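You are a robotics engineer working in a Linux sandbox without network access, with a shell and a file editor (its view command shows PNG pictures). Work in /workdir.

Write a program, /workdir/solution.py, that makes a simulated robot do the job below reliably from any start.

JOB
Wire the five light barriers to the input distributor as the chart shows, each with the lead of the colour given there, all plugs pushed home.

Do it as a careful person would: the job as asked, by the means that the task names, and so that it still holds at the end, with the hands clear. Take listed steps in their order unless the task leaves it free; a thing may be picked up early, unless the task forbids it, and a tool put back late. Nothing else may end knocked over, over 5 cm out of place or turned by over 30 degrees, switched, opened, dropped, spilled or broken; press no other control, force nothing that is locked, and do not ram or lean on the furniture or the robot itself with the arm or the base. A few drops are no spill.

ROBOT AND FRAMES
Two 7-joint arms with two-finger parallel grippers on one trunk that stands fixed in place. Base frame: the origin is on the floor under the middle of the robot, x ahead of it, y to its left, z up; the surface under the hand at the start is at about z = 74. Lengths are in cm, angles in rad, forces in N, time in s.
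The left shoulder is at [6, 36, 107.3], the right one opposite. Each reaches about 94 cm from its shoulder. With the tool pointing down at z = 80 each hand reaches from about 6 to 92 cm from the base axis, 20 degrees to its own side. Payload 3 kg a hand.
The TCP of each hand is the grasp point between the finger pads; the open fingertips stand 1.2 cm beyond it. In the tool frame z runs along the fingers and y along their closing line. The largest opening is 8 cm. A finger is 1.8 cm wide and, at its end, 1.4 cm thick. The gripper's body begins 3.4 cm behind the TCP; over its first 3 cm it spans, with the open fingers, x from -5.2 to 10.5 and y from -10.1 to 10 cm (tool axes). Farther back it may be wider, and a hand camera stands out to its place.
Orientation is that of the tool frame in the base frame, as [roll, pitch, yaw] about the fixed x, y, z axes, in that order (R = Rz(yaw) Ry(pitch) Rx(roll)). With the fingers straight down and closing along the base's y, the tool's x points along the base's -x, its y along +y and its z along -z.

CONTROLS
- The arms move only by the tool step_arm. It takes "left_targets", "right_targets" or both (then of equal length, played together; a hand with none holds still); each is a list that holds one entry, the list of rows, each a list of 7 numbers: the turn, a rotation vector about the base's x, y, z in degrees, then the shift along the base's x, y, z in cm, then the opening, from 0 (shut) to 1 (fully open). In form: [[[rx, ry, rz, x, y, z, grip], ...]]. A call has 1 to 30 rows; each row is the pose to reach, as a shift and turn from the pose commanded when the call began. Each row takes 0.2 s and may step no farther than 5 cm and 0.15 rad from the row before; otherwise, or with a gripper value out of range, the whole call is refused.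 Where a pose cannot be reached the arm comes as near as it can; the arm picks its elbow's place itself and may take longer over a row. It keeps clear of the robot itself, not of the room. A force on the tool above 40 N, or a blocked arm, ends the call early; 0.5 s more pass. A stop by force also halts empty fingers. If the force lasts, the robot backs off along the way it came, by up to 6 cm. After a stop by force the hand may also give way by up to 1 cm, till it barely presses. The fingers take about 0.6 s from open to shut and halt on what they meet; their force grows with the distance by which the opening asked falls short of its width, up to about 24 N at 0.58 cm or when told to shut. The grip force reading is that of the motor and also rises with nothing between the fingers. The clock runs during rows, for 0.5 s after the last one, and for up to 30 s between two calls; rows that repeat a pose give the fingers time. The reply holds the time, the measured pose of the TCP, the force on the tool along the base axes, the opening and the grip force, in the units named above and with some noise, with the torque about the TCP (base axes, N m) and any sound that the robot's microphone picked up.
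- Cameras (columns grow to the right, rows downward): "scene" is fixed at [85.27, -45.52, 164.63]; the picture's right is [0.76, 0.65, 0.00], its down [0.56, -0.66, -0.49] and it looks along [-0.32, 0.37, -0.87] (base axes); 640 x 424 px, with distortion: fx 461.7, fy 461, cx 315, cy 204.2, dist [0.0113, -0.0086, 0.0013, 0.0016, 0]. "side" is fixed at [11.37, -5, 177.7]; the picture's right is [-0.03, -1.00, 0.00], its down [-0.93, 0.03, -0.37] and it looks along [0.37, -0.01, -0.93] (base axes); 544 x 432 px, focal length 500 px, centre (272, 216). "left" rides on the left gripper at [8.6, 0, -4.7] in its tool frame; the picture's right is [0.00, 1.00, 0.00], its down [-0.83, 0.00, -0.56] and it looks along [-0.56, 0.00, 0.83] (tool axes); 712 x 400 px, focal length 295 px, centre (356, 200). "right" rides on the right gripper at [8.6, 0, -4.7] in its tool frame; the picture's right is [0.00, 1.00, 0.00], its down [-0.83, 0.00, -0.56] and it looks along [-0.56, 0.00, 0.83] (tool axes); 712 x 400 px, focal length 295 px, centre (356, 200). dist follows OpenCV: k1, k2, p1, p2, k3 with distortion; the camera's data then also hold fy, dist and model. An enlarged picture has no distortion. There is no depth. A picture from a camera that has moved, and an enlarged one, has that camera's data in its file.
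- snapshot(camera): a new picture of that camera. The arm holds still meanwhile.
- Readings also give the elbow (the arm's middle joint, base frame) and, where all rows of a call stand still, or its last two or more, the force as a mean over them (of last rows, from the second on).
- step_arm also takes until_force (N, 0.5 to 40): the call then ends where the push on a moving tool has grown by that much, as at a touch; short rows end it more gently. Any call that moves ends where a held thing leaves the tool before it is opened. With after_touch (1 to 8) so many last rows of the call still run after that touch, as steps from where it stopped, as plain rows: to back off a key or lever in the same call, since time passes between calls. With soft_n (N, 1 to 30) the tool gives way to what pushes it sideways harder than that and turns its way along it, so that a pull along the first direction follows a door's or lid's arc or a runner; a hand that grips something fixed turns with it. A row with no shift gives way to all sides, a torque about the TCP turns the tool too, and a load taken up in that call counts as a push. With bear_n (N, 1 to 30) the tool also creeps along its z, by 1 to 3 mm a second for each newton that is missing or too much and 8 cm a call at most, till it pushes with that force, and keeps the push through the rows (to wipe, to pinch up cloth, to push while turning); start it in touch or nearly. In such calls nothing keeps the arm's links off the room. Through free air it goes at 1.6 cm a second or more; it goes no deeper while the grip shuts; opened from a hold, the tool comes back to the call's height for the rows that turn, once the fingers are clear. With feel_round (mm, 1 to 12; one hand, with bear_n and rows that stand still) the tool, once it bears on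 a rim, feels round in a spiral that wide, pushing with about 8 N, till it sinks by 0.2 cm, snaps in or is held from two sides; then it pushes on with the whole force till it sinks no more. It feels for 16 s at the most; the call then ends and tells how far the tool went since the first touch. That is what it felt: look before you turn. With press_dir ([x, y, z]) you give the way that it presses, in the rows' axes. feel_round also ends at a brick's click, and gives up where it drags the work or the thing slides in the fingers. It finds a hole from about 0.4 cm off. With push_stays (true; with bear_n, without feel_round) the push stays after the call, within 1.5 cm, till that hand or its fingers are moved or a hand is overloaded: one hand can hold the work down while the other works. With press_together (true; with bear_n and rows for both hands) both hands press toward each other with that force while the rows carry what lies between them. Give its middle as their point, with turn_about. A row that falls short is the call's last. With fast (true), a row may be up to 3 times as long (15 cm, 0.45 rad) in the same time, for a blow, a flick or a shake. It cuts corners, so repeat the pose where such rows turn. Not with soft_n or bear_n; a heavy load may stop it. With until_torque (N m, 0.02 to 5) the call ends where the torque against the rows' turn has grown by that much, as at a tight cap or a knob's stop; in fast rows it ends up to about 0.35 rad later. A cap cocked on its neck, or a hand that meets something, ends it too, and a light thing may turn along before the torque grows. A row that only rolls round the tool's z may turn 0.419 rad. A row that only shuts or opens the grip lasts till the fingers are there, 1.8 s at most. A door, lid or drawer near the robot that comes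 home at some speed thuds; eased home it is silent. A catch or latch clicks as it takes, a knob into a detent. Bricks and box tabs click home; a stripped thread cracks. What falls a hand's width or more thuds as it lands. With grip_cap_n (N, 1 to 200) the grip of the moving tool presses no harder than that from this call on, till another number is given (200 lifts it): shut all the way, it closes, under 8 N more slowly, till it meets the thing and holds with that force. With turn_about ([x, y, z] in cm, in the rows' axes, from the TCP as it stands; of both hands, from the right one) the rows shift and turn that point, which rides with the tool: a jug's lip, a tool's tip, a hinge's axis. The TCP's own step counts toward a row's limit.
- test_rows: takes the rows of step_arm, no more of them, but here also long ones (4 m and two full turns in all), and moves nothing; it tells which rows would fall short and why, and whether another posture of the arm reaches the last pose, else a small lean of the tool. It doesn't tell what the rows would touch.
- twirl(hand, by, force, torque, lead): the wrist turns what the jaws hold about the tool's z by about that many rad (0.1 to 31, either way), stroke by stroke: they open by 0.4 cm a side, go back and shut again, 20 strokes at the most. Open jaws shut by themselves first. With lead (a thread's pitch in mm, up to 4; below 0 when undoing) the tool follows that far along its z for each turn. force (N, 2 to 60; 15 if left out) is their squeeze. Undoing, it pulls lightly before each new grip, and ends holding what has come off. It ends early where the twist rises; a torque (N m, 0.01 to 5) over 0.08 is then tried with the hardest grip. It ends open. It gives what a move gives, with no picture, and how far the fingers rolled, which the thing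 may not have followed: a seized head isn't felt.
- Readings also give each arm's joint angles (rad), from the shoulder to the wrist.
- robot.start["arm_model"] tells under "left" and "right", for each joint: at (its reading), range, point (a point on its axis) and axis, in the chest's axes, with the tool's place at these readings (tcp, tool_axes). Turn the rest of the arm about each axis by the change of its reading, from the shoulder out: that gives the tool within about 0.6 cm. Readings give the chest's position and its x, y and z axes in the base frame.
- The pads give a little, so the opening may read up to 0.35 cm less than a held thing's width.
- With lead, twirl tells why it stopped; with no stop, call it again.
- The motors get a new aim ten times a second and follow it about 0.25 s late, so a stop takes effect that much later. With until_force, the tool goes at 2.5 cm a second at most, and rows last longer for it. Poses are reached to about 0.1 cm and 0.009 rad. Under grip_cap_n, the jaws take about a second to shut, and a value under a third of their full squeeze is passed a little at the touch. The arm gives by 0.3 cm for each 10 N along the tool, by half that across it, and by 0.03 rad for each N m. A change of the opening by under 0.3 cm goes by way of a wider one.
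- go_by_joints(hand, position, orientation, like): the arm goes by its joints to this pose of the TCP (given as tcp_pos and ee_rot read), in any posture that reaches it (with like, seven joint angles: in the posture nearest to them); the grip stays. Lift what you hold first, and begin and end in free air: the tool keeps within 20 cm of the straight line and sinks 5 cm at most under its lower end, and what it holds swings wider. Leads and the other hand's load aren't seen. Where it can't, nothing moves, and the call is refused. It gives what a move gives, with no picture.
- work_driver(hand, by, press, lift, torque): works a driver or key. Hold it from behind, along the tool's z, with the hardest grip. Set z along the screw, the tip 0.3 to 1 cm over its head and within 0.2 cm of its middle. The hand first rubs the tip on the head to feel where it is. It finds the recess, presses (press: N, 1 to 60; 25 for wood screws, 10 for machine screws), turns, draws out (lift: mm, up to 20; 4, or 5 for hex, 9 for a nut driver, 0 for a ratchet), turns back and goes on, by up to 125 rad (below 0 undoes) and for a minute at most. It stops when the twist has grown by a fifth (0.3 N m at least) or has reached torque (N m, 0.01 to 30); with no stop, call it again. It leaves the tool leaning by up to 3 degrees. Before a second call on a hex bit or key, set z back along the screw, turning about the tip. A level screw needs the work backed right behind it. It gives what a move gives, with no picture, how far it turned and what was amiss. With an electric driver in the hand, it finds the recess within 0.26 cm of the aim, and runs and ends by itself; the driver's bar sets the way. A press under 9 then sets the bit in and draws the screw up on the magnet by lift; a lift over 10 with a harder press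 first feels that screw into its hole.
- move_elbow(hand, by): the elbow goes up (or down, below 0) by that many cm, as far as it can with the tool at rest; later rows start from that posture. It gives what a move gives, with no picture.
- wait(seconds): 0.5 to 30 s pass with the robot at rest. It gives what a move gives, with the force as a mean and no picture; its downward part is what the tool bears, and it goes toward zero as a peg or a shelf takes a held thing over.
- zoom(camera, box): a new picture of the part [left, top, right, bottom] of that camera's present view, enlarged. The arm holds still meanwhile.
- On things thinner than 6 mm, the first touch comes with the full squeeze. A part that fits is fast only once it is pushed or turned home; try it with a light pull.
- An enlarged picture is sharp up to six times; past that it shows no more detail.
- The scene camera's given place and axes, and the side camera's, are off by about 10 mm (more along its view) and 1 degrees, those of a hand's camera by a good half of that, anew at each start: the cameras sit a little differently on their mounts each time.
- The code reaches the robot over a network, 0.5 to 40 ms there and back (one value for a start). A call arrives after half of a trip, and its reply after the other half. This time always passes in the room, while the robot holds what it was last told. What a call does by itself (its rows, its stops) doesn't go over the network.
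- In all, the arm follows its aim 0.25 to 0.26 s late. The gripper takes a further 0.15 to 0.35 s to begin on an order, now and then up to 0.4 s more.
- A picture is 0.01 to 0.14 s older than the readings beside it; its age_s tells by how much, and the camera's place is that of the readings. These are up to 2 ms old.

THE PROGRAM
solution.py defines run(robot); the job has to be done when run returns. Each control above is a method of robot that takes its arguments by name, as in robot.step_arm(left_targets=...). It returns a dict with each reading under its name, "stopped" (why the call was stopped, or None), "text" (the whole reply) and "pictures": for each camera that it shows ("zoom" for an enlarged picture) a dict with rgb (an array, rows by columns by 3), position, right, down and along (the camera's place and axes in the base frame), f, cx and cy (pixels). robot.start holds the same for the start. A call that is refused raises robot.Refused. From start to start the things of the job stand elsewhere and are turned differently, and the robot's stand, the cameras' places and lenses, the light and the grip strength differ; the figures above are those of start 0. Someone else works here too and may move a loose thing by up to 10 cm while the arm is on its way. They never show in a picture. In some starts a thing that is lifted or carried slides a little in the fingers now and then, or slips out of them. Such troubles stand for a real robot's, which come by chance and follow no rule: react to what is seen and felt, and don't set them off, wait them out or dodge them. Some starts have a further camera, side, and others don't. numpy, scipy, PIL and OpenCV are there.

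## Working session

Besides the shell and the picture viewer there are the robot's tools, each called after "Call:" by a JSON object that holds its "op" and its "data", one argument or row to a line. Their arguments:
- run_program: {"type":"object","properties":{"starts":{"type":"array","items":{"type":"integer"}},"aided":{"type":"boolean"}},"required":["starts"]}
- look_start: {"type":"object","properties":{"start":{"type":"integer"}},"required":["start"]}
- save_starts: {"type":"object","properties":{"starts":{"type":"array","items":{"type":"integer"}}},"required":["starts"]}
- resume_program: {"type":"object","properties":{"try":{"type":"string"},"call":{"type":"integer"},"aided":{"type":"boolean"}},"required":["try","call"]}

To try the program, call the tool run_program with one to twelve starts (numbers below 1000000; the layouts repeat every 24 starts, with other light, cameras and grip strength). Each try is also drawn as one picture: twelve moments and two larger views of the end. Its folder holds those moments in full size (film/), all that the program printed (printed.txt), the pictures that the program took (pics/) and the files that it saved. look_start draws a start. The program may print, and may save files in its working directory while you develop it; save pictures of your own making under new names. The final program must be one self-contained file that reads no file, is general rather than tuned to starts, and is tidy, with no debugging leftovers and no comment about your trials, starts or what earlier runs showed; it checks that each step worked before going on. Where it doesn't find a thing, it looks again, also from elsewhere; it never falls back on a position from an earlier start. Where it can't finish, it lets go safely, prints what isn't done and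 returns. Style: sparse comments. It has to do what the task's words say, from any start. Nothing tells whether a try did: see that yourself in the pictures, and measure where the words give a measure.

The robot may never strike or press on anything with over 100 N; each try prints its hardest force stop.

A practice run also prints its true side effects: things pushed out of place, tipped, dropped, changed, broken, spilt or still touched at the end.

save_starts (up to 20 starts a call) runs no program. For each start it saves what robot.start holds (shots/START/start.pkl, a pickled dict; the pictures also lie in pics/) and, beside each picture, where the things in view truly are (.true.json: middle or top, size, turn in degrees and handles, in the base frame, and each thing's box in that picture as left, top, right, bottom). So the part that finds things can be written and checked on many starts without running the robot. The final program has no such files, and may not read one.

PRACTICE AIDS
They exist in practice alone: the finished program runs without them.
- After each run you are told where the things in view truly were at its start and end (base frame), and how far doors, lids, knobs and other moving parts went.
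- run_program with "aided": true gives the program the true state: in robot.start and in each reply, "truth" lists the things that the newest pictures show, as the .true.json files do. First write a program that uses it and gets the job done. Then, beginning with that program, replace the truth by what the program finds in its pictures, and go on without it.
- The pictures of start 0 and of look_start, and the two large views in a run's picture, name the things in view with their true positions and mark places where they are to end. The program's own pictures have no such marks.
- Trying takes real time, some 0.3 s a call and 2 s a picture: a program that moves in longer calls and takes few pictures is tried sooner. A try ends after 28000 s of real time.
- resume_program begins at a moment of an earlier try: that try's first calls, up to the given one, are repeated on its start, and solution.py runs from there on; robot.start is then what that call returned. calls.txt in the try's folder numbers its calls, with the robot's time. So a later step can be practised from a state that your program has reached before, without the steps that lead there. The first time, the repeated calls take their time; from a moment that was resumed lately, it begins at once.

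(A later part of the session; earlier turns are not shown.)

```bash
cd /workdir && cat src/p_job.py src/z_run.py
```

```text
# ---------------------------------------------------------------- the job

TRAVEL_HEIGHT = 10.0
HOME_GAP = 0.22
MOST_STEPS = 45
# Yaw, pitch, roll and distance of the views from which the sockets and the cameras' mounts are measured.
MEASURING_VIEWS = ((0, -15, 0, 30), (28, -8, 0, 23), (0, 0, 16, 22), (-28, -8, 0, 23), (0, 4, -16, 22), (0, -15, 0, 20))
# Inward, outward, height and pitch of the hands for a look at the leads; later ones are for a second look.
SURVEY_VIEWS = ((-20, 22, 34, 10), (-17, 30, 27, 18), (-22, 15, 28, 4))


class Job:
    def __init__(self, robot):
        self.arms = Arms(robot)
        self.bench = self.layout = None
        self.sockets = {}
        self.seated, self.proud, self.spoilt, self.held = [], [], [], []
        self.attempts = collections.Counter()

    def bench_pose(self, hand, inward, outward, height, pitch=0.0):
        return Pose(self.bench.world([inward, SIDE[hand] * outward, height]), self.bench.yaw, pitch)

    def look_from(self, poses):
        self.arms.move_both({hand: [pose] for hand, pose in poses.items()}, rest=2)
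        return {hand: self.arms.look(hand) for hand in poses}

    def find_devices(self):
        """Both rows of sockets, each under the name of the hand on its side, and the barriers' hand."""
        rows = {}
        for ahead, aside, height in ((50, -3, 102), (42, -3, 108), (58, -3, 104), (48, 8, 108), (48, -14, 108)):
            views = self.look_from({hand: Pose([ahead, aside + 16 * SIDE[hand], height], 0, -14) for hand in HANDS})
            for blue, hands in ((True, HANDS), (False, HANDS[::-1])):
                for hand in hands:
                    rows[blue] = rows.get(blue) or find_row(views[hand], blue)
            if all(rows.values()):
                blue_left = bool(rows[True].centre[1] > rows[False].centre[1])
                return {'left': rows[blue_left], 'right': rows[not blue_left]}, HANDS[not blue_left]
        raise Mishap('the light barriers and the distributor were not both found')

    def measure_devices(self, rows):
        """Measures the sockets and the cameras' mounts together; returns each row's sockets by number."""
        arms, sightings, numbered = self.arms, [], dict.fromkeys(HANDS)
        arms.bench = Bench(rows)
        for count, (yaw, pitch, roll, distance) in enumerate(MEASURING_VIEWS * 2, 1):
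            views = self.look_from({hand: viewing_pose(row.centre, distance, row.yaw + yaw, pitch, roll)
                                    for hand, row in rows.items()})
            for hand, index in itertools.product(HANDS, range(5)):
                pixel = ring_pixel(views[hand], rows[hand], rows[hand].sockets[index])
                if pixel is not None:
                    sightings.append((hand, views[hand].picture, index, pixel))
            rows, arms.mounts, error = adjust(sightings, rows, arms.mounts)
            if count < len(MEASURING_VIEWS) or error > 0.4:
                continue
            for hand, row in rows.items():
                if numbered[hand] is None:
                    labels = box_corners(row.centre, turn('z', row.yaw), [0], (-3 * row.pitch, 3 * row.pitch), (-2, 4))
                    numbered[hand] = read_labels(arms.look_closely(hand, views[hand], labels), row)
            if (all(order is not None for order in numbered.values())
                    and all(sum(sighting[0] == hand for sighting in sightings) >= 22 for hand in HANDS)):
                self.bench = Bench(rows)
                return {hand: rows[hand].sockets[numbered[hand]] for hand in HANDS}
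        raise Mishap('the sockets could not be measured and their labels read')

    def read_wiring(self):
        bench = self.bench
        board = grid(bench.world([13, 0, 0]), bench.axes @ [0.47, 0, 0.88], np.arange(36, -9, -0.07),
                     bench.axes[:, 1], np.arange(30, -30, -0.07))
        for place in ((-10, 14, 42, -18), (-5, 15, 46, -8), (-16, 16, 36, -26)):
            for hand, view in self.look_from({hand: self.bench_pose(hand, *place) for hand in HANDS}).items():
                zoomed = self.arms.look_closely(hand, view, board[60:-60:20, 40:-40:20])
                wiring = read_chart(zoomed, board) or read_chart(view, board)
                if wiring:
                    return wiring
        raise Mishap('the wiring chart could not be read')

    def prepare(self):
        rows, barrier_hand = self.find_devices()
        numbered = self.measure_devices(rows)
        for colour, (barrier, port) in self.read_wiring().items():
            self.sockets[colour] = {}
            for hand, row in self.bench.rows.items():
                index, letter = (barrier, 'B') if hand == barrier_hand else (port, 'X')
                self.sockets[colour][hand] = Socket(f'{letter}{index + 1}', hand, colour, numbered[hand][index],
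                                                    row.inward)

    def survey(self):
        views = []
        self.arms.grip = dict.fromkeys(HANDS, 1.0)
        for place in SURVEY_VIEWS:
            views += self.look_from({hand: self.bench_pose(hand, *place) for hand in HANDS}).values()
            self.layout = Layout(self.bench, views, self.seated, self.spoilt)
            if not self.layout.missing():
                break
        return views

    def look_down_on(self, hand, point):
        """A view from as straight above the point as the arm allows, which shows raised cables in their true place."""
        inward, leftward, _ = self.bench.local(point)
        for back, pitch in itertools.product((0, 3, 6, 10, 15), (18, 12)):
            camera = self.bench.world([min(inward, -4) - back, np.clip(leftward, -38, 35), 20])
            angles = np.array([self.bench.yaw, pitch - 1.5 * back, 0])
            pose = Pose(camera - tool_axes(angles) @ CAMERA_PLACE, *angles)
            if arm_strain(hand, pose.place, angles)[0] < np.inf:
                break
        self.bring(hand, pose, within=3.0)
        return self.arms.look(hand)

    def choose_step(self):
        """Plans from a survey, then again with a close look at the place that the best step would grasp."""
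        views, studied = self.survey(), []
        while True:
            self.layout.guess_missing()
            handled = {colour for colour, _, _ in self.attempts}
            step = min(possible_steps(self.layout, self.sockets, handled), default=None,
                       key=lambda step: step.cost + 3 * self.attempts[step.key])
            place = step and step.grasp.plug.middle
            if not step or len(studied) > 3 or any(flat_distance(place, other) < 4 for other in studied):
                return step
            studied.append(place)
            views.append(self.look_down_on(step.grasp.hand, place))
            self.layout = Layout(self.bench, views, self.seated, self.spoilt)

    def holds(self, grasp):
        least, most = (0.08, 0.75) if grasp.on_cable else (1.05, 1.75)
        return self.arms.grip[grasp.hand] == 0 and least < self.arms.opening(grasp.hand) < most

    def carry(self, grasp, *goals, step=3.0, **options):
        """Moves what the hand holds; once leads are plugged in, a snag ends the move."""
        self.arms.reach(grasp.hand, *goals, step=step, **({'until_force': 5} if self.seated else {}), **options)
        if not self.holds(grasp):
            raise Mishap('the lead slipped out of the fingers')

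    def bring(self, hand, *goals, within=0.3):
        """Takes one hand to its work and the other, unless it holds something, out of the way."""
        other = other_hand(hand)
        parking = {other: [self.bench_pose(other, -24, 33, 32)]} if self.arms.grip[other] else {}
        self.arms.move_both({hand: goals, **parking}, rest=1)
        self.arms.reach(hand, goals[-1], within=within)

    def lower(self, hand, pose):
        """Comes down gently on the pose; returns by how much something kept the hand above it."""
        arms = self.arms
        arms.reach(hand, pose.shifted(np.clip(arms.pose(hand).place[2] - pose.place[2], 1, 2) * UP), within=0.08)
        slowing = [pose.shifted(height * UP) for height in (0.65, 0.45, 0.3, 0.2, 0.1, 0.04, 0)]
        touched = arms.move(hand, *slowing, step=0.3, until_force=4)
        if not touched and arms.pose(hand).place[2] > pose.place[2] + 0.07:
            touched = arms.move(hand, pose, step=0.05, until_force=4)
        if touched:
            arms.move(hand, arms.pose(hand).shifted(0.06 * UP))
        return arms.pose(hand).place[2] - pose.place[2]

    def pick(self, grasp):
        arms, hand, plug = self.arms, grasp.hand, grasp.plug
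        hover = grasp.taking_pose().raised_to(TRAVEL_HEIGHT)
        arms.grip[hand] = grasp.opening / MAX_OPENING
        self.bring(hand, hover.raised_to(TRAVEL_HEIGHT + 3), hover)
        if grasp.tangled:
            # The fingers go in shut and part the cables as they open.
            arms.set_opening(hand, 0.1)
            self.lower(hand, grasp.taking_pose().shifted(1.35 * UP))
            arms.set_opening(hand, grasp.opening)
        elif plug.quality:
            seen = Matcher(Evidence(arms.look(hand), self.bench), plug).fit(plug, step=0.3)
            if seen.quality < 0.45 * plug.quality or math.dist(seen.middle, plug.middle) > 1.0:
                raise Mishap(f'the {plug.colour} plug is no longer where it was')
        grasp.depth += self.lower(hand, grasp.taking_pose())
        if grasp.depth > (1.17 if grasp.on_cable else 1.12):
            raise Mishap('the fingers landed on something')
        arms.set_opening(hand, 0)
        if not self.holds(grasp):
            raise Mishap('the fingers did not close on the lead')
        if arms.opening(hand) > 1.47 and not grasp.tangled:
            raise Mishap('the fingers caught more than the plug')
        self.held.append(grasp)

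    def let_go(self, hand, opening=2.6):
        arms = self.arms
        if arms.grip[hand] == 0:
            arms.set_opening(hand, opening)
        pose = arms.pose(hand)
        if pose.place[2] < TABLE + TRAVEL_HEIGHT + 3:
            arms.move(hand, pose.raised_to(TRAVEL_HEIGHT + 4), step=2.5)

    def lift(self, grasp):
        here = self.arms.pose(grasp.hand)
        if here.place[2] < TABLE + TRAVEL_HEIGHT - 1:
            self.carry(grasp, here.raised_to(TRAVEL_HEIGHT), step=2.0)

    def lay_down(self, grasp, pose):
        """Comes down nose first, which draws the cable straight."""
        self.lift(grasp)
        self.carry(grasp, grasp.short_of(pose, 4).raised_to(TRAVEL_HEIGHT))
        self.carry(grasp, pose.shifted(2 * UP), step=1.5)
        self.lower(grasp.hand, pose)

    def slide(self, grasp, pose):
        """Moves a plug out from among cables, close over the table so that none is lifted with it."""
        here = self.arms.pose(grasp.hand)
        height = here.place[2] - TABLE + 0.6
        self.carry(grasp, here.raised_to(height), pose.raised_to(height), step=1.0)
        self.arms.move(grasp.hand, pose, step=0.1, until_force=4)

    def drag(self, grasp, tow):
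        yaw, pitch, roll = self.arms.pose(grasp.hand).angles
        start, end = (Pose(place, np.clip(yaw, *yaw_of(place - SHOULDERS[grasp.hand]) + np.array([-95, 95])), pitch, roll)
                      for place in (tow.start, tow.end))
        self.lift(grasp)
        self.carry(grasp, start.raised_to(max(TRAVEL_HEIGHT, start.place[2] - TABLE)), start)
        self.carry(grasp, end, step=1.5)

    def spread(self, first, tow):
        """Drags the lead's other plug into the open, takes that with the other hand and puts the lead down straight."""
        arms, hand = self.arms, other_hand(first.hand)
        self.drag(first, tow)
        taut, expected = arms.pose(first.hand), tow.plug
        for higher in (0, 3):
            self.carry(first, taut.shifted(higher * UP), taut.shifted((higher - 4) * UP), step=1.5)
            seen = Layout(self.bench, [self.look_down_on(hand, expected.middle)], self.seated)
            towed = min((plug for plug in seen.loose if plug.colour == first.plug.colour), default=None,
                        key=lambda plug: flat_distance(plug.middle, expected.middle))
            second, expected = towed and plug_grasp(seen, hand, towed), towed or expected
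            if second and not second.tangled:
                break
        first.refuge = plan_laying(self.layout, first, expected, first.hand)[0]
        if not second:
            raise Mishap(f'the other {first.plug.colour} plug did not come free')
        self.pick(second)
        if second.tangled:
            self.slide(second, second.short_of(arms.pose(hand), 4))
        self.lift(second)
        poses = dict(zip(self.held, plan_spreading(self.layout, self.held)))
        arms.move_both({grasp.hand: [grasp.short_of(pose, 3).raised_to(14)] for grasp, pose in poses.items()}, step=2.5)
        if arms.reply['stopped'] or not all(map(self.holds, poses)):
            raise Mishap('the lead was not carried across')
        arms.move_both({grasp.hand: [pose.shifted(2 * UP)] for grasp, pose in poses.items()}, step=1.5)
        for grasp, pose in poses.items():
            self.lower(grasp.hand, pose)

    def push_home(self, grasp, socket, force):
        """Feels the held plug into its socket from just before it; returns how far it sank after the first touch."""
        arms, hand, home = self.arms, grasp.hand, grasp.seating_pose(socket)
        arms.sounds.discard('snap')
        arms.move(hand, home.shifted(-0.3 * socket.direction), step=0.2, until_force=2)
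        touch = arms.pose(hand).place
        arms.stay(hand, 4, bear_n=force, feel_round=6, press_dir=socket.direction.tolist())
        if 'snap' not in arms.sounds and (home.place - arms.pose(hand).place) @ socket.direction < 0.6:
            arms.stay(hand, 8, bear_n=19, press_dir=socket.direction.tolist())
        return (arms.pose(hand).place - touch) @ socket.direction

    def seat(self, grasp, socket):
        def before(distance):
            return grasp.short_of(grasp.seating_pose(socket), NOSE_LENGTH + distance)

        arms, hand, pitch = self.arms, grasp.hand, grasp.pitch
        self.lift(grasp)
        self.carry(grasp, before(11).raised_to(TRAVEL_HEIGHT))
        self.carry(grasp, before(2.6).raised_to(TRAVEL_HEIGHT - 2), before(2.6), step=2.0)
        for force in (15, 17, 18):
            self.carry(grasp, before(1.1), within=0.06, step=0.7)
            sank = self.push_home(grasp, socket, force)
            if 'snap' in arms.sounds and self.holds(grasp):
                self.seated.append(socket)
                return
            here = arms.pose(hand)
            arms.move(hand, grasp.short_of(here, 2), step=0.5, until_force=14)
            if sank > 0.3:
                # A plug that has tilted in the fingers finds the hole at another height of the hand, and jams there.
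                drop = grasp.seating_pose(socket).place[2] - here.place[2]
                grasp.pitch = min(grasp.pitch + math.degrees(drop / grasp.along), pitch + 12, 8)
        self.carry(grasp, before(4))
        grasp.pitch = pitch
        grasp.refuge = plan_laying(self.layout, grasp, self.layout.other_end(grasp.plug), hand)[0]
        raise Mishap(f'the {socket.colour} plug did not snap into {socket.name}')

    def press_in(self, hand, socket, gap):
        """Takes hold of a plug that stands in its socket and pushes it as far as it goes."""
        arms = self.arms
        grasp = seated_grasp(hand, socket.moved(-gap))
        pose = grasp.taking_pose()
        arms.grip[hand] = grasp.opening / MAX_OPENING
        self.bring(hand, pose.shifted(-4 * socket.direction).raised_to(TRAVEL_HEIGHT + 2), pose.shifted(3 * UP))
        if self.lower(hand, pose) < 0.4:
            arms.set_opening(hand, 0)
            if self.holds(grasp):
                arms.stay(hand, 10, bear_n=15, press_dir=socket.direction.tolist())
        self.let_go(hand)

    def unplug(self, grasp, refuge):
        grasp.refuge = refuge
        self.seated.remove(grasp.plug)
        self.attempts[grasp.plug.colour, grasp.hand, 'seat'] += 3
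        self.arms.reach(grasp.hand, grasp.short_of(self.arms.pose(grasp.hand), 3), step=0.4)

    def perform(self, step):
        """Tells whether the step went as planned."""
        grasp, self.held = step.grasp, []
        try:
            self.pick(grasp)
            if grasp.plug in self.seated:
                self.unplug(grasp, step.pose)
            if step.socket:
                self.seat(grasp, step.socket)
            elif step.pose:
                (self.slide if grasp.tangled else self.lay_down)(grasp, step.pose)
            elif grasp.on_cable:
                self.drag(grasp, step.tow)
                self.lower(grasp.hand, self.arms.pose(grasp.hand).raised_to(1.6))
            else:
                self.spread(grasp, step.tow)
            return True
        except Mishap as mishap:
            print(f'Trying again: {mishap}.')
            self.spoilt.append(grasp.taking_pose())
            for held in reversed(self.held):
                self.put_back(held)
            return False
        finally:
            self.attempts[step.key] += 1
            for hand in HANDS:
                self.let_go(hand)

    def put_back(self, grasp):
        """Lays what the hand still holds in its refuge, or where it came from, or failing that straight down."""
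        arms, hand = self.arms, grasp.hand
        if all(held.hand == hand for held in self.held):
            self.let_go(other_hand(hand))
        try:
            if self.holds(grasp) and arms.pose(hand).place[2] > TABLE + 3:
                self.bring(hand, arms.pose(hand))
                self.lay_down(grasp, grasp.refuge or grasp.taking_pose().shifted(0.1 * UP))
        except Mishap:
            if self.holds(grasp):
                arms.move(hand, arms.pose(hand).raised_to(2.0), step=0.3, until_force=4)
        self.let_go(hand)

    def gaps(self):
        """For each hand and socket that shows its plug, how far that stands out from home."""
        self.arms.grip, gaps = dict.fromkeys(HANDS, 1.0), {}
        for back, aside in ((2, 0), (4, 3), (1, -2)):
            views = self.look_from({hand: Pose(row.centre + self.bench.axes @ [-back, aside, 17], row.yaw)
                                    for hand, row in self.bench.rows.items()})
            for hand, view in views.items():
                evidence = Evidence(view, self.bench)
                for socket in (sockets[hand] for sockets in self.sockets.values()):
                    if (gap := gap_at(evidence, socket)) is not None:
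                        gaps.setdefault((hand, socket), gap)
            if {socket for _, socket in gaps} >= set(self.seated):
                break
        return gaps

    def inspect(self):
        """Finds which plugs are in their sockets, presses in those that may not be home and tells if all ten are."""
        for last in (False, False, True):
            gaps = self.gaps()
            self.proud = [(hand, socket, gap) for (hand, socket), gap in gaps.items()
                          if gap > HOME_GAP or socket not in self.seated]
            self.seated = [socket for _, socket in gaps]
            self.arms.sounds.clear()
            if last or not self.proud:
                break
            for hand, socket, gap in self.proud:
                self.press_in(hand, socket, gap)
        return len(self.seated) == 10 and not self.proud

    def wire(self):
        idle = 0
        for _ in range(MOST_STEPS):
            try:
                step = len(self.seated) < 10 and self.choose_step()
                smooth = step and self.perform(step) and 'pop' not in self.arms.sounds
                idle = 0 if step else idle + 1
                if not smooth and self.inspect() or idle > 3:
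                    return
            except Mishap as mishap:
                print(f'Trying again: {mishap}.')
                for hand in HANDS:
                    self.let_go(hand)

    def finish(self):
        for hand in HANDS:
            self.let_go(hand)
        if self.bench:
            self.arms.move_both({hand: [self.bench_pose(hand, -22, 26, 30)] for hand in HANDS})
        home = set(self.seated) - {socket for _, socket, _ in self.proud}
        undone = [f'{socket.colour} lead to {socket.name}' for sockets in self.sockets.values()
                  for socket in sockets.values() if socket not in home]
        print('All ten plugs are home.' if len(home) == 10 else f'Not done: {", ".join(undone) or "all wiring"}.')


def run(robot):
    job = Job(robot)
    try:
        job.prepare()
        job.wire()
    except (Mishap, robot.Refused) as reason:
        print(f'Stopped: {reason}.')
    job.finish()
```

```bash
cd /workdir && cat src/g_grasps.py src/h_plans.py
```

```text
# ---------------------------------------------------------------- grasps

FINGER_END, FINGER_THICKNESS, FINGER_HALF_WIDTH = 1.2, 1.4, 0.9
TANGLE_COST = 10.0
OVERREACH = 13.0
SEATING_PITCHES = (0, 4, -5, -9, -13, -16)
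SHOULDERS = {hand: np.array([6.0, 36.0 * SIDE[hand], 107.3]) for hand in HANDS}
# The undersides of gripper body, bracket and camera, and a finger from its pad outward (tool axes).
BODY_POINTS = np.vstack([combinations((-2.2, -0.8, 0.8, 2.2), np.linspace(-10.4, 10.4, 19), [-3.4]),
                         combinations((-3.4, 3.4), np.linspace(-10.4, 10.4, 15), [-4.5]),
                         combinations((-5.5, -4.4, 5), (-2.2, 0, 2.2), [-4.5]),
                         combinations((6.4, 7.9, 9.4, 10.8), (-2.5, -0.8, 0.8, 2.5), [-3.3])])
FINGER_POINTS = np.vstack([combinations((-FINGER_HALF_WIDTH, 0, FINGER_HALF_WIDTH), (0, 0.7, FINGER_THICKNESS),
                                        [FINGER_END]), combinations((-1.1, 1.1), (0.5, 2.2), [-1.0])])


def arm_strain(hand, places, angles):
    """Zero for an easy pose, more as the wrist twists, infinite out of reach; also the yaw to go by."""
    wrist = places - 21 * tool_axes(angles)[..., 2] - SHOULDERS[hand]
    bearing = yaw_of(wrist)
    twist = wrap(SIDE[hand] * (angles[..., 0] - bearing) + 45) - 45
    within = (np.linalg.norm(wrist, axis=-1) < 79.2) & (twist < 124) & (twist > -195)
    strain = 0.06 * beyond(twist, 110) + 0.02 * beyond(-twist, 90)
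    return np.where(within, strain, np.inf), bearing + SIDE[hand] * twist


def clearances(bench, heights, places, angles, openings):
    """How far the gripper's body and its fingers stay above what is under them."""
    axes = np.swapaxes(tool_axes(angles), 1, 2)
    finger = FINGER_POINTS + 0.5 * np.multiply.outer(openings, [0, 1, 0])[:, None]
    heights = cv2.dilate(heights, np.ones((3, 3), np.uint8))
    gaps = []
    for points in (BODY_POINTS[None], np.concatenate([finger, finger * [1, -1, 1]], axis=1)):
        points = places[:, None] + points @ axes
        gaps.append((points[..., 2] - TABLE - heights[bench.index(points)]).min(axis=1))
    return gaps


class Grasp:
    """How a hand takes a plug, or a piece of cable: where along it, how far off square and how deep."""

    def __init__(self, hand, plug, along, skew, pitch, roll, depth, opening, cost=0.0, on_cable=False):
        self.hand, self.plug, self.along, self.opening = hand, plug, along, opening
        self.skew, self.pitch, self.roll, self.depth = skew, pitch, roll, depth
        self.cost, self.on_cable = cost, on_cable
        self.tangled = cost >= TANGLE_COST
        self.reversal = 180 if abs(skew) > 90 else 0
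        self.refuge = None

    def pose(self, plug, skew, roll):
        angles = np.array([plug.yaw + skew, self.pitch, roll])
        place = plug.at(self.along) - self.depth * tool_axes(angles)[:, 2]
        return Pose(place, arm_strain(self.hand, place, angles)[1], self.pitch, roll)

    def taking_pose(self):
        return self.pose(self.plug, self.skew, self.roll)

    def short_of(self, pose, distance):
        """The pose from which the held plug has that far to go, nose first."""
        return pose.shifted(-distance * heading(pose.angles[0] + self.reversal))

    def seating_pose(self, socket):
        """The pose at which the plug, squared by the fingers, is home."""
        return self.pose(socket, 0, 0)


def grasp_costs(layout, heights, hand, colour, points, yaws, options, radius):
    """Costs and openings for taking a round thing at these points, with options of skew, pitch, roll and depth."""
    skew, pitch, roll, depth = options.T
    angles = np.column_stack([yaws + skew, pitch, roll])
    axes = tool_axes(angles)
    places = points - depth[:, None] * axes[..., 2]
    slant = np.radians(np.abs(wrap(2 * skew) / 2))
    openings = 2 * radius / np.cos(slant) + 2 * FINGER_HALF_WIDTH * np.tan(slant) + 0.9
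    body, fingers = clearances(layout.bench, heights, places, angles, openings)
    lengthwise = np.array([-1.05, -0.7, -0.35, 0, 0.35, 0.7, 1.05])[:, None, None] * heading(angles[:, 0])
    across = np.linspace(-1, 1, 25)[:, None] * (openings / 2 + FINGER_THICKNESS + 0.1)
    swept = layout.bench.index(points + lengthwise[:, None] + across[..., None] * heading(angles[:, 0] + 90))
    foreign = layout.foreign[colour][swept]
    beside = (layout.any_cable[swept] if radius == PLUG_RADIUS else foreign).max(axis=(0, 1))
    on_top = foreign[:, 11:14].min(axis=1).max(axis=0)
    costs = (arm_strain(hand, places, angles)[0] + 2.3 * slant + 0.04 * np.abs(pitch) + 0.06 * np.abs(roll)
             + 1.5 * beyond(0.6, body) + np.where(fingers < 0.46, 5, 0.5) * beyond(beside, 0.2)
             + TANGLE_COST * (layout.aloft[swept].max(axis=(0, 1)) > 0.35))
    for pose in layout.spoilt:
        unlike = np.hypot(flat_distance(places, pose.place), 0.02 * wrap(2 * (angles[:, 0] - pose.angles[0])))
        costs += 2 * beyond(1, unlike / (1.0 if radius == PLUG_RADIUS else 3.0))
    own_side = SIDE[hand] * layout.bench.local(points)[:, 1] > -OVERREACH
    alone = (on_top < 0.4) & (heights[swept][1:-1, 6:-6].max(axis=(0, 1)) == 0)
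    return np.where(own_side & alone & (body > 0.2) & (fingers > 0.02), costs, np.inf), openings


def seating_pitches(hand, socket):
    """The pitches at which the hand reaches the socket."""
    return [pitch for pitch in SEATING_PITCHES
            if arm_strain(hand, socket.middle, np.array([socket.yaw, pitch, 0]))[0] < np.inf]


def plug_grasp(layout, hand, plug, socket=None):
    """The hand's best grasp of the plug, fit for seating it if a socket is given; None if there is none."""
    if socket:
        options = combinations((3.0, 3.35, 3.7, 4.1), (0, -10, 10, -20, 20, -32, 32), seating_pitches(hand, socket)[:4],
                               (0, -4, 4, -8, 8), (0.68, 0.82, 0.96))
    else:
        options = combinations((1.1, 1.9, 2.7, 3.5, 4.3), (0, -20, 20, -40, 40, 180, 160, -160, 140, -140),
                               (0, -12, 12, 24), (0, -6, 6), (0.68, 0.82, 0.96))
    if plug in layout.unseen or not len(options):
        return None
    along, skew, depth, heights = options[:, :1], options[:, 1], options[:, 4], layout.heights(plug)
    costs, openings = grasp_costs(layout, heights, hand, plug.colour, plug.at(along), plug.yaw, options[:, 1:],
                                  PLUG_RADIUS)
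    costs += 0.7 * np.abs(along[:, 0] - 3.7) + 0.5 * (np.abs(skew) > 90) + 3.5 * (depth - 0.68)
    # Shutting, the fingers square the plug, which mustn't swing its ends into a neighbour.
    ends = plug.at(along) + np.array([along, along - PLUG_LENGTH]) * heading(plug.yaw + wrap(2 * skew) / 2)
    costs += 3 * (skew % 180 > 0) * cv2.dilate(heights, np.ones((9, 9)))[layout.bench.index(ends)].any(axis=0)
    stations = np.arange(0.1, 4.4, 0.1)
    crossed = stations[layout.foreign[plug.colour][layout.bench.index(plug.at(stations[:, None]))] > 0.5]
    costs += TANGLE_COST * (along[:, 0] > min(crossed, default=np.inf))
    best = costs.argmin()
    return Grasp(hand, plug, *options[best], openings[best], costs[best]) if costs[best] < np.inf else None


def seated_grasp(hand, plug):
    """The grasp of a plug that stands in a socket."""
    return Grasp(hand, plug, 3.7, 0, next(iter(seating_pitches(hand, plug)), SEATING_PITCHES[-1]), 0, 0.6, 2.4)


def cable_grasp(layout, hand, plug):
    """The hand's best grasp of the plug's cable, and the cable's length up to it."""
    course = ndimage.uniform_filter1d(layout.course_from(plug), 5, axis=0, mode='nearest') + CABLE_RADIUS * UP
    lengths = np.concatenate([[0], np.cumsum(np.linalg.norm(np.diff(course, axis=0), axis=1))])
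    seen = ndimage.minimum_filter1d(layout.cables[plug.colour][layout.bench.index(course)], 9) > 0.3
    spare = 14 if layout.other_end(plug) in layout.seated else 3
    usable = (lengths > 3) & (lengths < min(lengths[-1] - 2, CABLE_LENGTH - spare))
    spots = np.nonzero(seen & usable & (layout.bench.local(course)[:, 0] > 1.6 - BENCH_DEPTH))[0][::6]
    if not len(spots):
        return None
    options = combinations(spots, (0, -25, 25, -50, 50, 180, 155, -155, 130, -130), [0], [0], [1.03])
    spots = options[:, 0].astype(int)
    yaws = yaw_of(course[np.maximum(spots - 5, 0)] - course[np.minimum(spots + 5, len(course) - 1)])
    costs, openings = grasp_costs(layout, layout.heights(None), hand, plug.colour, course[spots], yaws,
                                  options[:, 1:], CABLE_RADIUS + 0.2)
    costs += 0.06 * np.abs(lengths[spots] - 12)
    best = costs.argmin()
    if costs[best] == np.inf:
        return None
    piece = Plug(plug.colour, course[spots[best]], heading(yaws[best]))
    return Grasp(hand, piece, 0, *options[best, 1:], openings[best], costs[best], on_cable=True), lengths[spots[best]]


# ---------------------------------------------------------------- plans

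# Between the middles of a straight lead's plugs.
LEAD_SPAN = 53.3


def leash_reach(length, height):
    """How far off, along the table, a cable held at that height begins to drag its plug."""
    sag = 16.0
    return length - np.sqrt(height ** 2 + 2 * sag * height) + sag * np.arccosh(1 + height / sag)


def crampedness(bench, points):
    """By how many cm a plug there is too near the devices for the gripper."""
    inward, leftward, _ = np.moveaxis(bench.local(points), -1, 0)
    return np.minimum(beyond(inward, -12.0), beyond(31.0, np.abs(leftward)))


def exposure(bench, points):
    """By how many cm a plug there is inside the area that plugged-in cables come to cover."""
    inward, leftward, _ = np.moveaxis(bench.local(points), -1, 0)
    return beyond(np.interp(inward, (-28, -16, -11), (12, 25, 28)), np.abs(leftward))


def taking_costs(layout, colour, points, yaws, hand):
    """How hard a plug of that colour would be for the hand to take up at these places."""
    bench = layout.bench
    inward, leftward, _ = np.moveaxis(bench.local(points), -1, 0)
    lengthwise = points + np.array([-1.5, 0, 1.7, 3.5])[:, None, None] * heading(yaws)
    room = (layout.room[colour][bench.index(lengthwise)] + np.array([0.5, 0, 0.4, 1.0])[:, None]).min(axis=0)
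    costs = (crampedness(bench, points) + beyond(-inward, 24.5) + beyond(inward, -3) + beyond(np.abs(leftward), 38.0)
             + beyond(-SIDE[hand] * leftward, OVERREACH - 4)
             + (1.2 if layout.seated else 0.5) * beyond(3.2, room) + 2 * beyond(1.7, room))
    for other in layout.loose:
        if other.colour != colour:
            costs = costs + 1.5 * beyond(4.5, flat_distance(points, other.middle))
    angles = np.column_stack([yaws, np.zeros((len(yaws), 2))])
    return costs + np.minimum(arm_strain(hand, points, angles)[0], 4)


def resting_costs(layout, colour, points, yaws, hand):
    """How bad these places are for a plug to wait until that hand seats it."""
    return taking_costs(layout, colour, points, yaws, hand) + 0.45 * exposure(layout.bench, points)


def stretch_costs(layout, colour, starts, ends):
    """How much a straight cable between these places lies on the other leads, above all on their plugs."""
    directions, lengths = unit((ends - starts) * [1, 1, 0]), flat_distance(ends, starts)[:, None]

    def along_and_aside(points):
        offsets = points - starts[:, None]
        return (offsets * directions[:, None]).sum(axis=2), np.cross(directions[:, None], offsets)[..., 2]

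    costs = np.zeros(len(ends))
    for other in set(layout.traces) & set(layout.unfinished()) - {colour}:
        plugs = np.array([plug.at(2.8) for plug in layout.ends(other)])
        along, aside = along_and_aside(plugs)
        gaps = np.hypot(along - np.clip(along, 2, lengths - 2), aside)
        costs += (0.5 * beyond(3.2, gaps) + 3 * beyond(1.7, gaps)).sum(axis=1)
        along, aside = along_and_aside(layout.traces[other][::12])
        aside = aside * (along > 0) * (along < lengths)
        crosses = (aside.min(axis=1) < 0) & (aside.max(axis=1) > 0)
        costs += crosses * (2.0 if crampedness(layout.bench, plugs).max() > 2 else 0.4)
    return costs


def laying_poses(layout, grasp, points, yaws):
    """Places and yaws of the hand that holds the plug at these points and yaws, and their costs."""
    angles = np.column_stack([yaws + grasp.reversal, np.full((len(yaws), 2), [grasp.pitch, grasp.roll])])
    places = points + (3.5 - grasp.along) * heading(yaws) - (grasp.depth + 0.1) * tool_axes(angles)[..., 2]
    strain, hand_yaws = arm_strain(grasp.hand, places, angles)
    body, fingers = clearances(layout.bench, layout.heights(grasp.plug), places, angles, np.full(len(yaws), 2.6))
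    return places, hand_yaws, (np.minimum(strain, 100) + 50 * ((body < 0.5) | (fingers < 0.02))
                               + 0.004 * np.abs(hand_yaws - grasp.taking_pose().angles[0]))


def plan_laying(layout, grasp, anchor, taker):
    """The pose in which to put the held plug down so that its cable lies straight, and how bad the lead then lies."""
    bench, colour = layout.bench, grasp.plug.colour
    points = bench.world(combinations(np.arange(-27, -2), SIDE[grasp.hand] * np.arange(-8, 40, 1.5), [PLUG_RADIUS]))
    if anchor is None:
        start = grasp.plug.at(LEAD_SPAN - 10)
    else:
        start = anchor.at(PLUG_LENGTH + 10) if anchor in layout.seated else anchor.middle
    away, distance = unit((points - start) * [1, 1, 0]), flat_distance(points, start)
    turns, starts = yaw_of(away), np.broadcast_to(start, points.shape)
    places, yaws, costs = laying_poses(layout, grasp, points, turns)
    if anchor in layout.seated:
        costs += 0.06 * beyond(38, distance) + 10 * beyond(distance, 38)
    elif anchor is not None:
        starts = points - np.minimum(distance, LEAD_SPAN)[:, None] * away
        costs += 0.25 * beyond(LEAD_SPAN, distance) + resting_costs(layout, colour, starts, turns + 180, other_hand(taker))
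    costs += resting_costs(layout, colour, points, turns, taker) + stretch_costs(layout, colour, starts, points)
    best = (costs + 0.03 * flat_distance(points, grasp.plug.middle)).argmin()
    return Pose(places[best], yaws[best], grasp.pitch, grasp.roll), costs[best]


def plan_spreading(layout, grasps):
    """The poses in which both hands put a lead down straight."""
    bench, colour = layout.bench, grasps[0].plug.colour
    left, right, centre = combinations(np.arange(-26, -2), np.arange(-26, -2), np.arange(-9, 10, 1.5)).T
    half = np.sqrt(LEAD_SPAN ** 2 - (left - right) ** 2) / 2
    ends = {hand: bench.world(np.column_stack([inward, centre + SIDE[hand] * half, np.full(len(half), PLUG_RADIUS)]))
            for hand, inward in zip(HANDS, (left, right))}
    costs, choices = stretch_costs(layout, colour, *ends.values()), []
    for grasp in grasps:
        points = ends[grasp.hand]
        turns = yaw_of(points - ends[other_hand(grasp.hand)])
        places, yaws, hand_costs = laying_poses(layout, grasp, points, turns)
        costs += hand_costs + resting_costs(layout, colour, points, turns, grasp.hand)
        choices.append((places, yaws))
    best = costs.argmin()
    return [Pose(places[best], yaws[best], grasp.pitch, grasp.roll) for grasp, (places, yaws) in zip(grasps, choices)]


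def plan_sliding(layout, grasp, taker):
    """The pose to which the held plug is best slid along the table, out from among the cables."""
    plug, bench = grasp.plug, layout.bench
    bearings, lengths = combinations(range(0, 360, 20), np.arange(1.5, 12, 1.5)).T
    points = plug.middle + lengths[:, None] * heading(bearings)
    turns = np.full(len(points), plug.yaw)
    places, yaws, costs = laying_poses(layout, grasp, points, turns)
    blocked = (layout.heights(plug)[bench.index(points + 3.5 * plug.direction)] > 0) * 50
    costs = np.maximum.accumulate((costs + blocked).reshape(18, -1), axis=1).ravel()
    arches = bench.cells[layout.aloft > 0.4]
    if len(arches):
        dragged = (distance_to(points, arches[::4]) < 1.5).reshape(18, -1).cumsum(axis=1).ravel()
        costs += 0.25 * dragged * lengths
    costs += taking_costs(layout, plug.colour, points, turns, taker) + 0.15 * beyond(lengths, 5) + 0.5 * beyond(4, lengths)
    best = costs.argmin()
    return Pose(places[best], yaws[best], grasp.pitch, grasp.roll)


Tow = collections.namedtuple('Tow', 'start end plug cost')


def plan_tow(layout, grasp, plug, length, taker):
    """Two places for the hand, between which it drags the plug into the open, and where that then lies."""
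    bench, hand = layout.bench, grasp.hand
    spots = combinations(np.arange(-27, -12, 1.5), SIDE[hand] * np.arange(-8, 39, 2), (4, 8, 13, 20, 28, 36))
    ends, heights = bench.world(spots), spots[:, 2]
    reach, distance = leash_reach(length, heights), flat_distance(ends, plug.middle)
    toward = unit((plug.middle - ends) * [1, 1, 0])
    rests = ends * [1, 1, 0] + reach[:, None] * toward + plug.middle[2] * UP
    costs = (taking_costs(layout, plug.colour, rests, yaw_of(toward), taker) + 0.5 * crampedness(bench, rests + 2 * toward)
             + (0.08 if layout.lying_over(plug.colour) or layout.seated else 0.03) * heights + 0.03 * (distance - reach)
             + arm_strain(hand, ends, 0 * ends)[0])
    anchor = layout.other_end(plug)
    if anchor in layout.seated:
        costs[np.linalg.norm(ends - anchor.at(PLUG_LENGTH), axis=1) > CABLE_LENGTH - length - 1] = np.inf
    if not grasp.on_cable:
        costs[(heights < 20) | (SIDE[hand] * (spots[:, 1] - bench.local(rests)[:, 1]) < 28)] = np.inf
    costs[(distance < reach + 5) | (heights ** 2 + 32 * heights > length ** 2)] = np.inf
    best = costs.argmin()
    if costs[best] == np.inf:
        return None
    return Tow(ends[best] + (distance[best] - reach[best] + 2) * toward[best], ends[best],
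               Plug(plug.colour, rests[best] + 3.5 * toward[best], toward[best]), costs[best])


def seated_course(socket, partner):
    """Roughly how a cable will lie from that socket to its other plug, which it may have to drag along."""
    share = np.linspace(0, 1, 30)[:, None]
    start, end = socket.at(PLUG_LENGTH), partner.at(PLUG_LENGTH)
    for slack in np.arange(-30, 30):
        tail = end + beyond(-slack, 0) * unit(start - 12 * socket.direction - end)
        handle = 10 + beyond(slack, 0)
        course = ((1 - share) ** 3 * start + 3 * (1 - share) ** 2 * share * (start - handle * socket.direction)
                  + 3 * (1 - share) * share ** 2 * (tail - handle * partner.direction) + share ** 3 * tail)
        if slack > -20 and flat_distance(course[1:], course[:-1]).sum() > CABLE_LENGTH - 2:
            break
    return course


def seating_cost(layout, grasp, socket):
    """Low for a lead that lies on top and in front, high where its cable would come to lie on other plugs."""
    plug, bench, partner = grasp.plug, layout.bench, layout.other_end(grasp.plug)
    inward = bench.local(plug.middle)[0]
    cost = 16 + 0.15 * inward - 0.3 * exposure(bench, plug.middle) + 0.3 * grasp.cost
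    cost -= 2 if partner in layout.seated else 2 * beyond(-inward, 26.5)
    cost += sum(1.5 if set(layout.ends(other)) & set(layout.seated) else 4 for other in layout.lying_over(plug.colour))
    course = seated_course(socket, partner or plug)
    way = np.linspace(plug.middle, socket.at(14), 20)
    for other in layout.loose:
        if other.colour != plug.colour:
            cost += 1.6 * beyond(5, distance_to(other.at(2.5), course[:21])) + 0.4 * beyond(4, distance_to(other.middle, way))
    drag = flat_distance(course[-1], partner.at(PLUG_LENGTH)) if partner in layout.loose else 0
    if drag > 1:
        rest = course[-1] + 3 * partner.direction
        cost += 0.25 * drag + 3 * min(drag, crampedness(bench, rest))
        cost += 1.5 * beyond(3, layout.room[plug.colour][bench.index(rest)])
    return cost


class Step:
    """One trip of a hand: it seats the plug that it takes, lays or slides it to a pose, or tows the other end."""

    def __init__(self, cost, grasp, socket=None, pose=None, tow=None):
        self.cost, self.grasp, self.socket, self.pose, self.tow = cost, grasp, socket, pose, tow
        kind = 'seat' if socket else 'lay' if pose else 'pull' if grasp.on_cable else 'spread'
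        self.key = (grasp.plug.colour, grasp.hand, kind)


def share_out(layout, sockets):
    """The hand that is to seat each loose plug."""
    takers = {}
    for colour in layout.unfinished():
        plugs = sorted((plug for plug in layout.ends(colour) if plug not in layout.seated),
                       key=lambda plug: -plug.middle[1])
        hands = [hand for hand in HANDS if sockets[colour][hand] not in layout.seated]
        if len(plugs) == 1 and len(hands) == 2 and layout.bench.local(plugs[0].middle)[1] < 0:
            hands.reverse()
        takers.update(zip(plugs, hands))
    return takers


def freeing_steps(layout, plug, taker):
    """Steps that bring a plug to where it can be taken: by itself, by the lead's other plug or by the cable."""
    partner, over = layout.other_end(plug), layout.lying_over(plug.colour)
    cost = 2 + 2 * len(over) + (0 if crampedness(layout.bench, plug.middle) > 1 else 16 if over else 4)
    grasps = [grasp for hand in HANDS if (grasp := plug_grasp(layout, hand, plug))]
    grasp = min(grasps, key=lambda grasp: grasp.cost + 3 * (grasp.hand != taker), default=None)
    if grasp and grasp.tangled:
        yield Step(cost + 0.5 * grasp.cost, grasp, pose=plan_sliding(layout, grasp, taker))
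    elif grasp:
        pose, badness = plan_laying(layout, grasp, partner, taker)
        yield Step(cost + 0.5 * grasp.cost + 0.3 * badness, grasp, pose=pose)
    cost += 6 * bool(layout.seated)
    grasp = partner in layout.loose and plug_grasp(layout, other_hand(taker), partner)
    tow = grasp and not grasp.tangled and plan_tow(layout, grasp, plug, LEAD_SPAN + 4.2 - grasp.along, taker)
    if tow:
        yield Step(cost + 1 + 0.5 * grasp.cost + 0.3 * tow.cost, grasp, tow=tow)
    for puller in HANDS:
        grasp, length = cable_grasp(layout, puller, plug) or (None, None)
        tow = grasp and not grasp.tangled and plan_tow(layout, grasp, plug, length + PLUG_LENGTH - 3.5, taker)
        if tow:
            yield Step(cost + 5 + 0.5 * grasp.cost + 0.3 * tow.cost, grasp, tow=tow)


def unplugging_steps(layout, plug):
    """Steps that, as a last resort, take a plugged-in lead off the plug that it covers."""
    for socket in layout.seated:
        gap = distance_to(plug.at(3), layout.course_from(socket)[:int(ARCH_LENGTH / CELL)])
        if gap < 3.5 and socket.colour != plug.colour:
            grasp = seated_grasp(socket.hand, socket)
            pose, badness = plan_laying(layout, grasp, layout.other_end(socket), socket.hand)
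            yield Step(20 + gap + 0.3 * badness + 16 * (crampedness(layout.bench, plug.middle) <= 1), grasp, pose=pose)


def tidying_steps(layout, grasp):
    """A pull at the plug that gets its lead out of the way of the cables to come, if that is worth it."""
    plug, partner = grasp.plug, layout.other_end(grasp.plug)
    now = sum(resting_costs(layout, end.colour, end.middle[None], np.array([end.yaw]), hand)[0]
              for end, hand in ((plug, grasp.hand), (partner, other_hand(grasp.hand))))
    now += stretch_costs(layout, plug.colour, partner.middle[None], plug.middle[None])[0]
    pose, badness = plan_laying(layout, grasp, partner, grasp.hand)
    gain = now - badness - 0.3 * grasp.cost
    if gain > 1.5:
        yield Step(max(4 - 0.5 * gain, 1) + 2.5 * len(layout.lying_over(plug.colour)), grasp, pose=pose)


def possible_steps(layout, sockets, handled):
    """The steps that could come next; `sockets[colour][hand]` is where that hand has a plug to put."""
    takers = share_out(layout, sockets)
    grasps = {plug: plug_grasp(layout, hand, plug, sockets[plug.colour][hand]) for plug, hand in takers.items()}
    ready = [plug for plug, grasp in grasps.items() if grasp and not grasp.tangled]
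    for plug, hand in takers.items():
        partner, socket = layout.other_end(plug), sockets[plug.colour][hand]
        doubtful = layout.on_a_cable(plug) or sum(flat_distance(plug.middle, pose.place) < 3 for pose in layout.spoilt) > 1
        if plug in ready:
            cost = seating_cost(layout, grasps[plug], socket) + 8 * doubtful
            yield Step(cost + 10 * (partner in takers and partner not in ready), grasps[plug], socket)
            if partner in ready and not layout.seated and plug.colour not in handled:
                yield from tidying_steps(layout, grasps[plug])
        if plug not in ready or doubtful:
            yield from freeing_steps(layout, plug, hand)
            yield from unplugging_steps(layout, plug)
```

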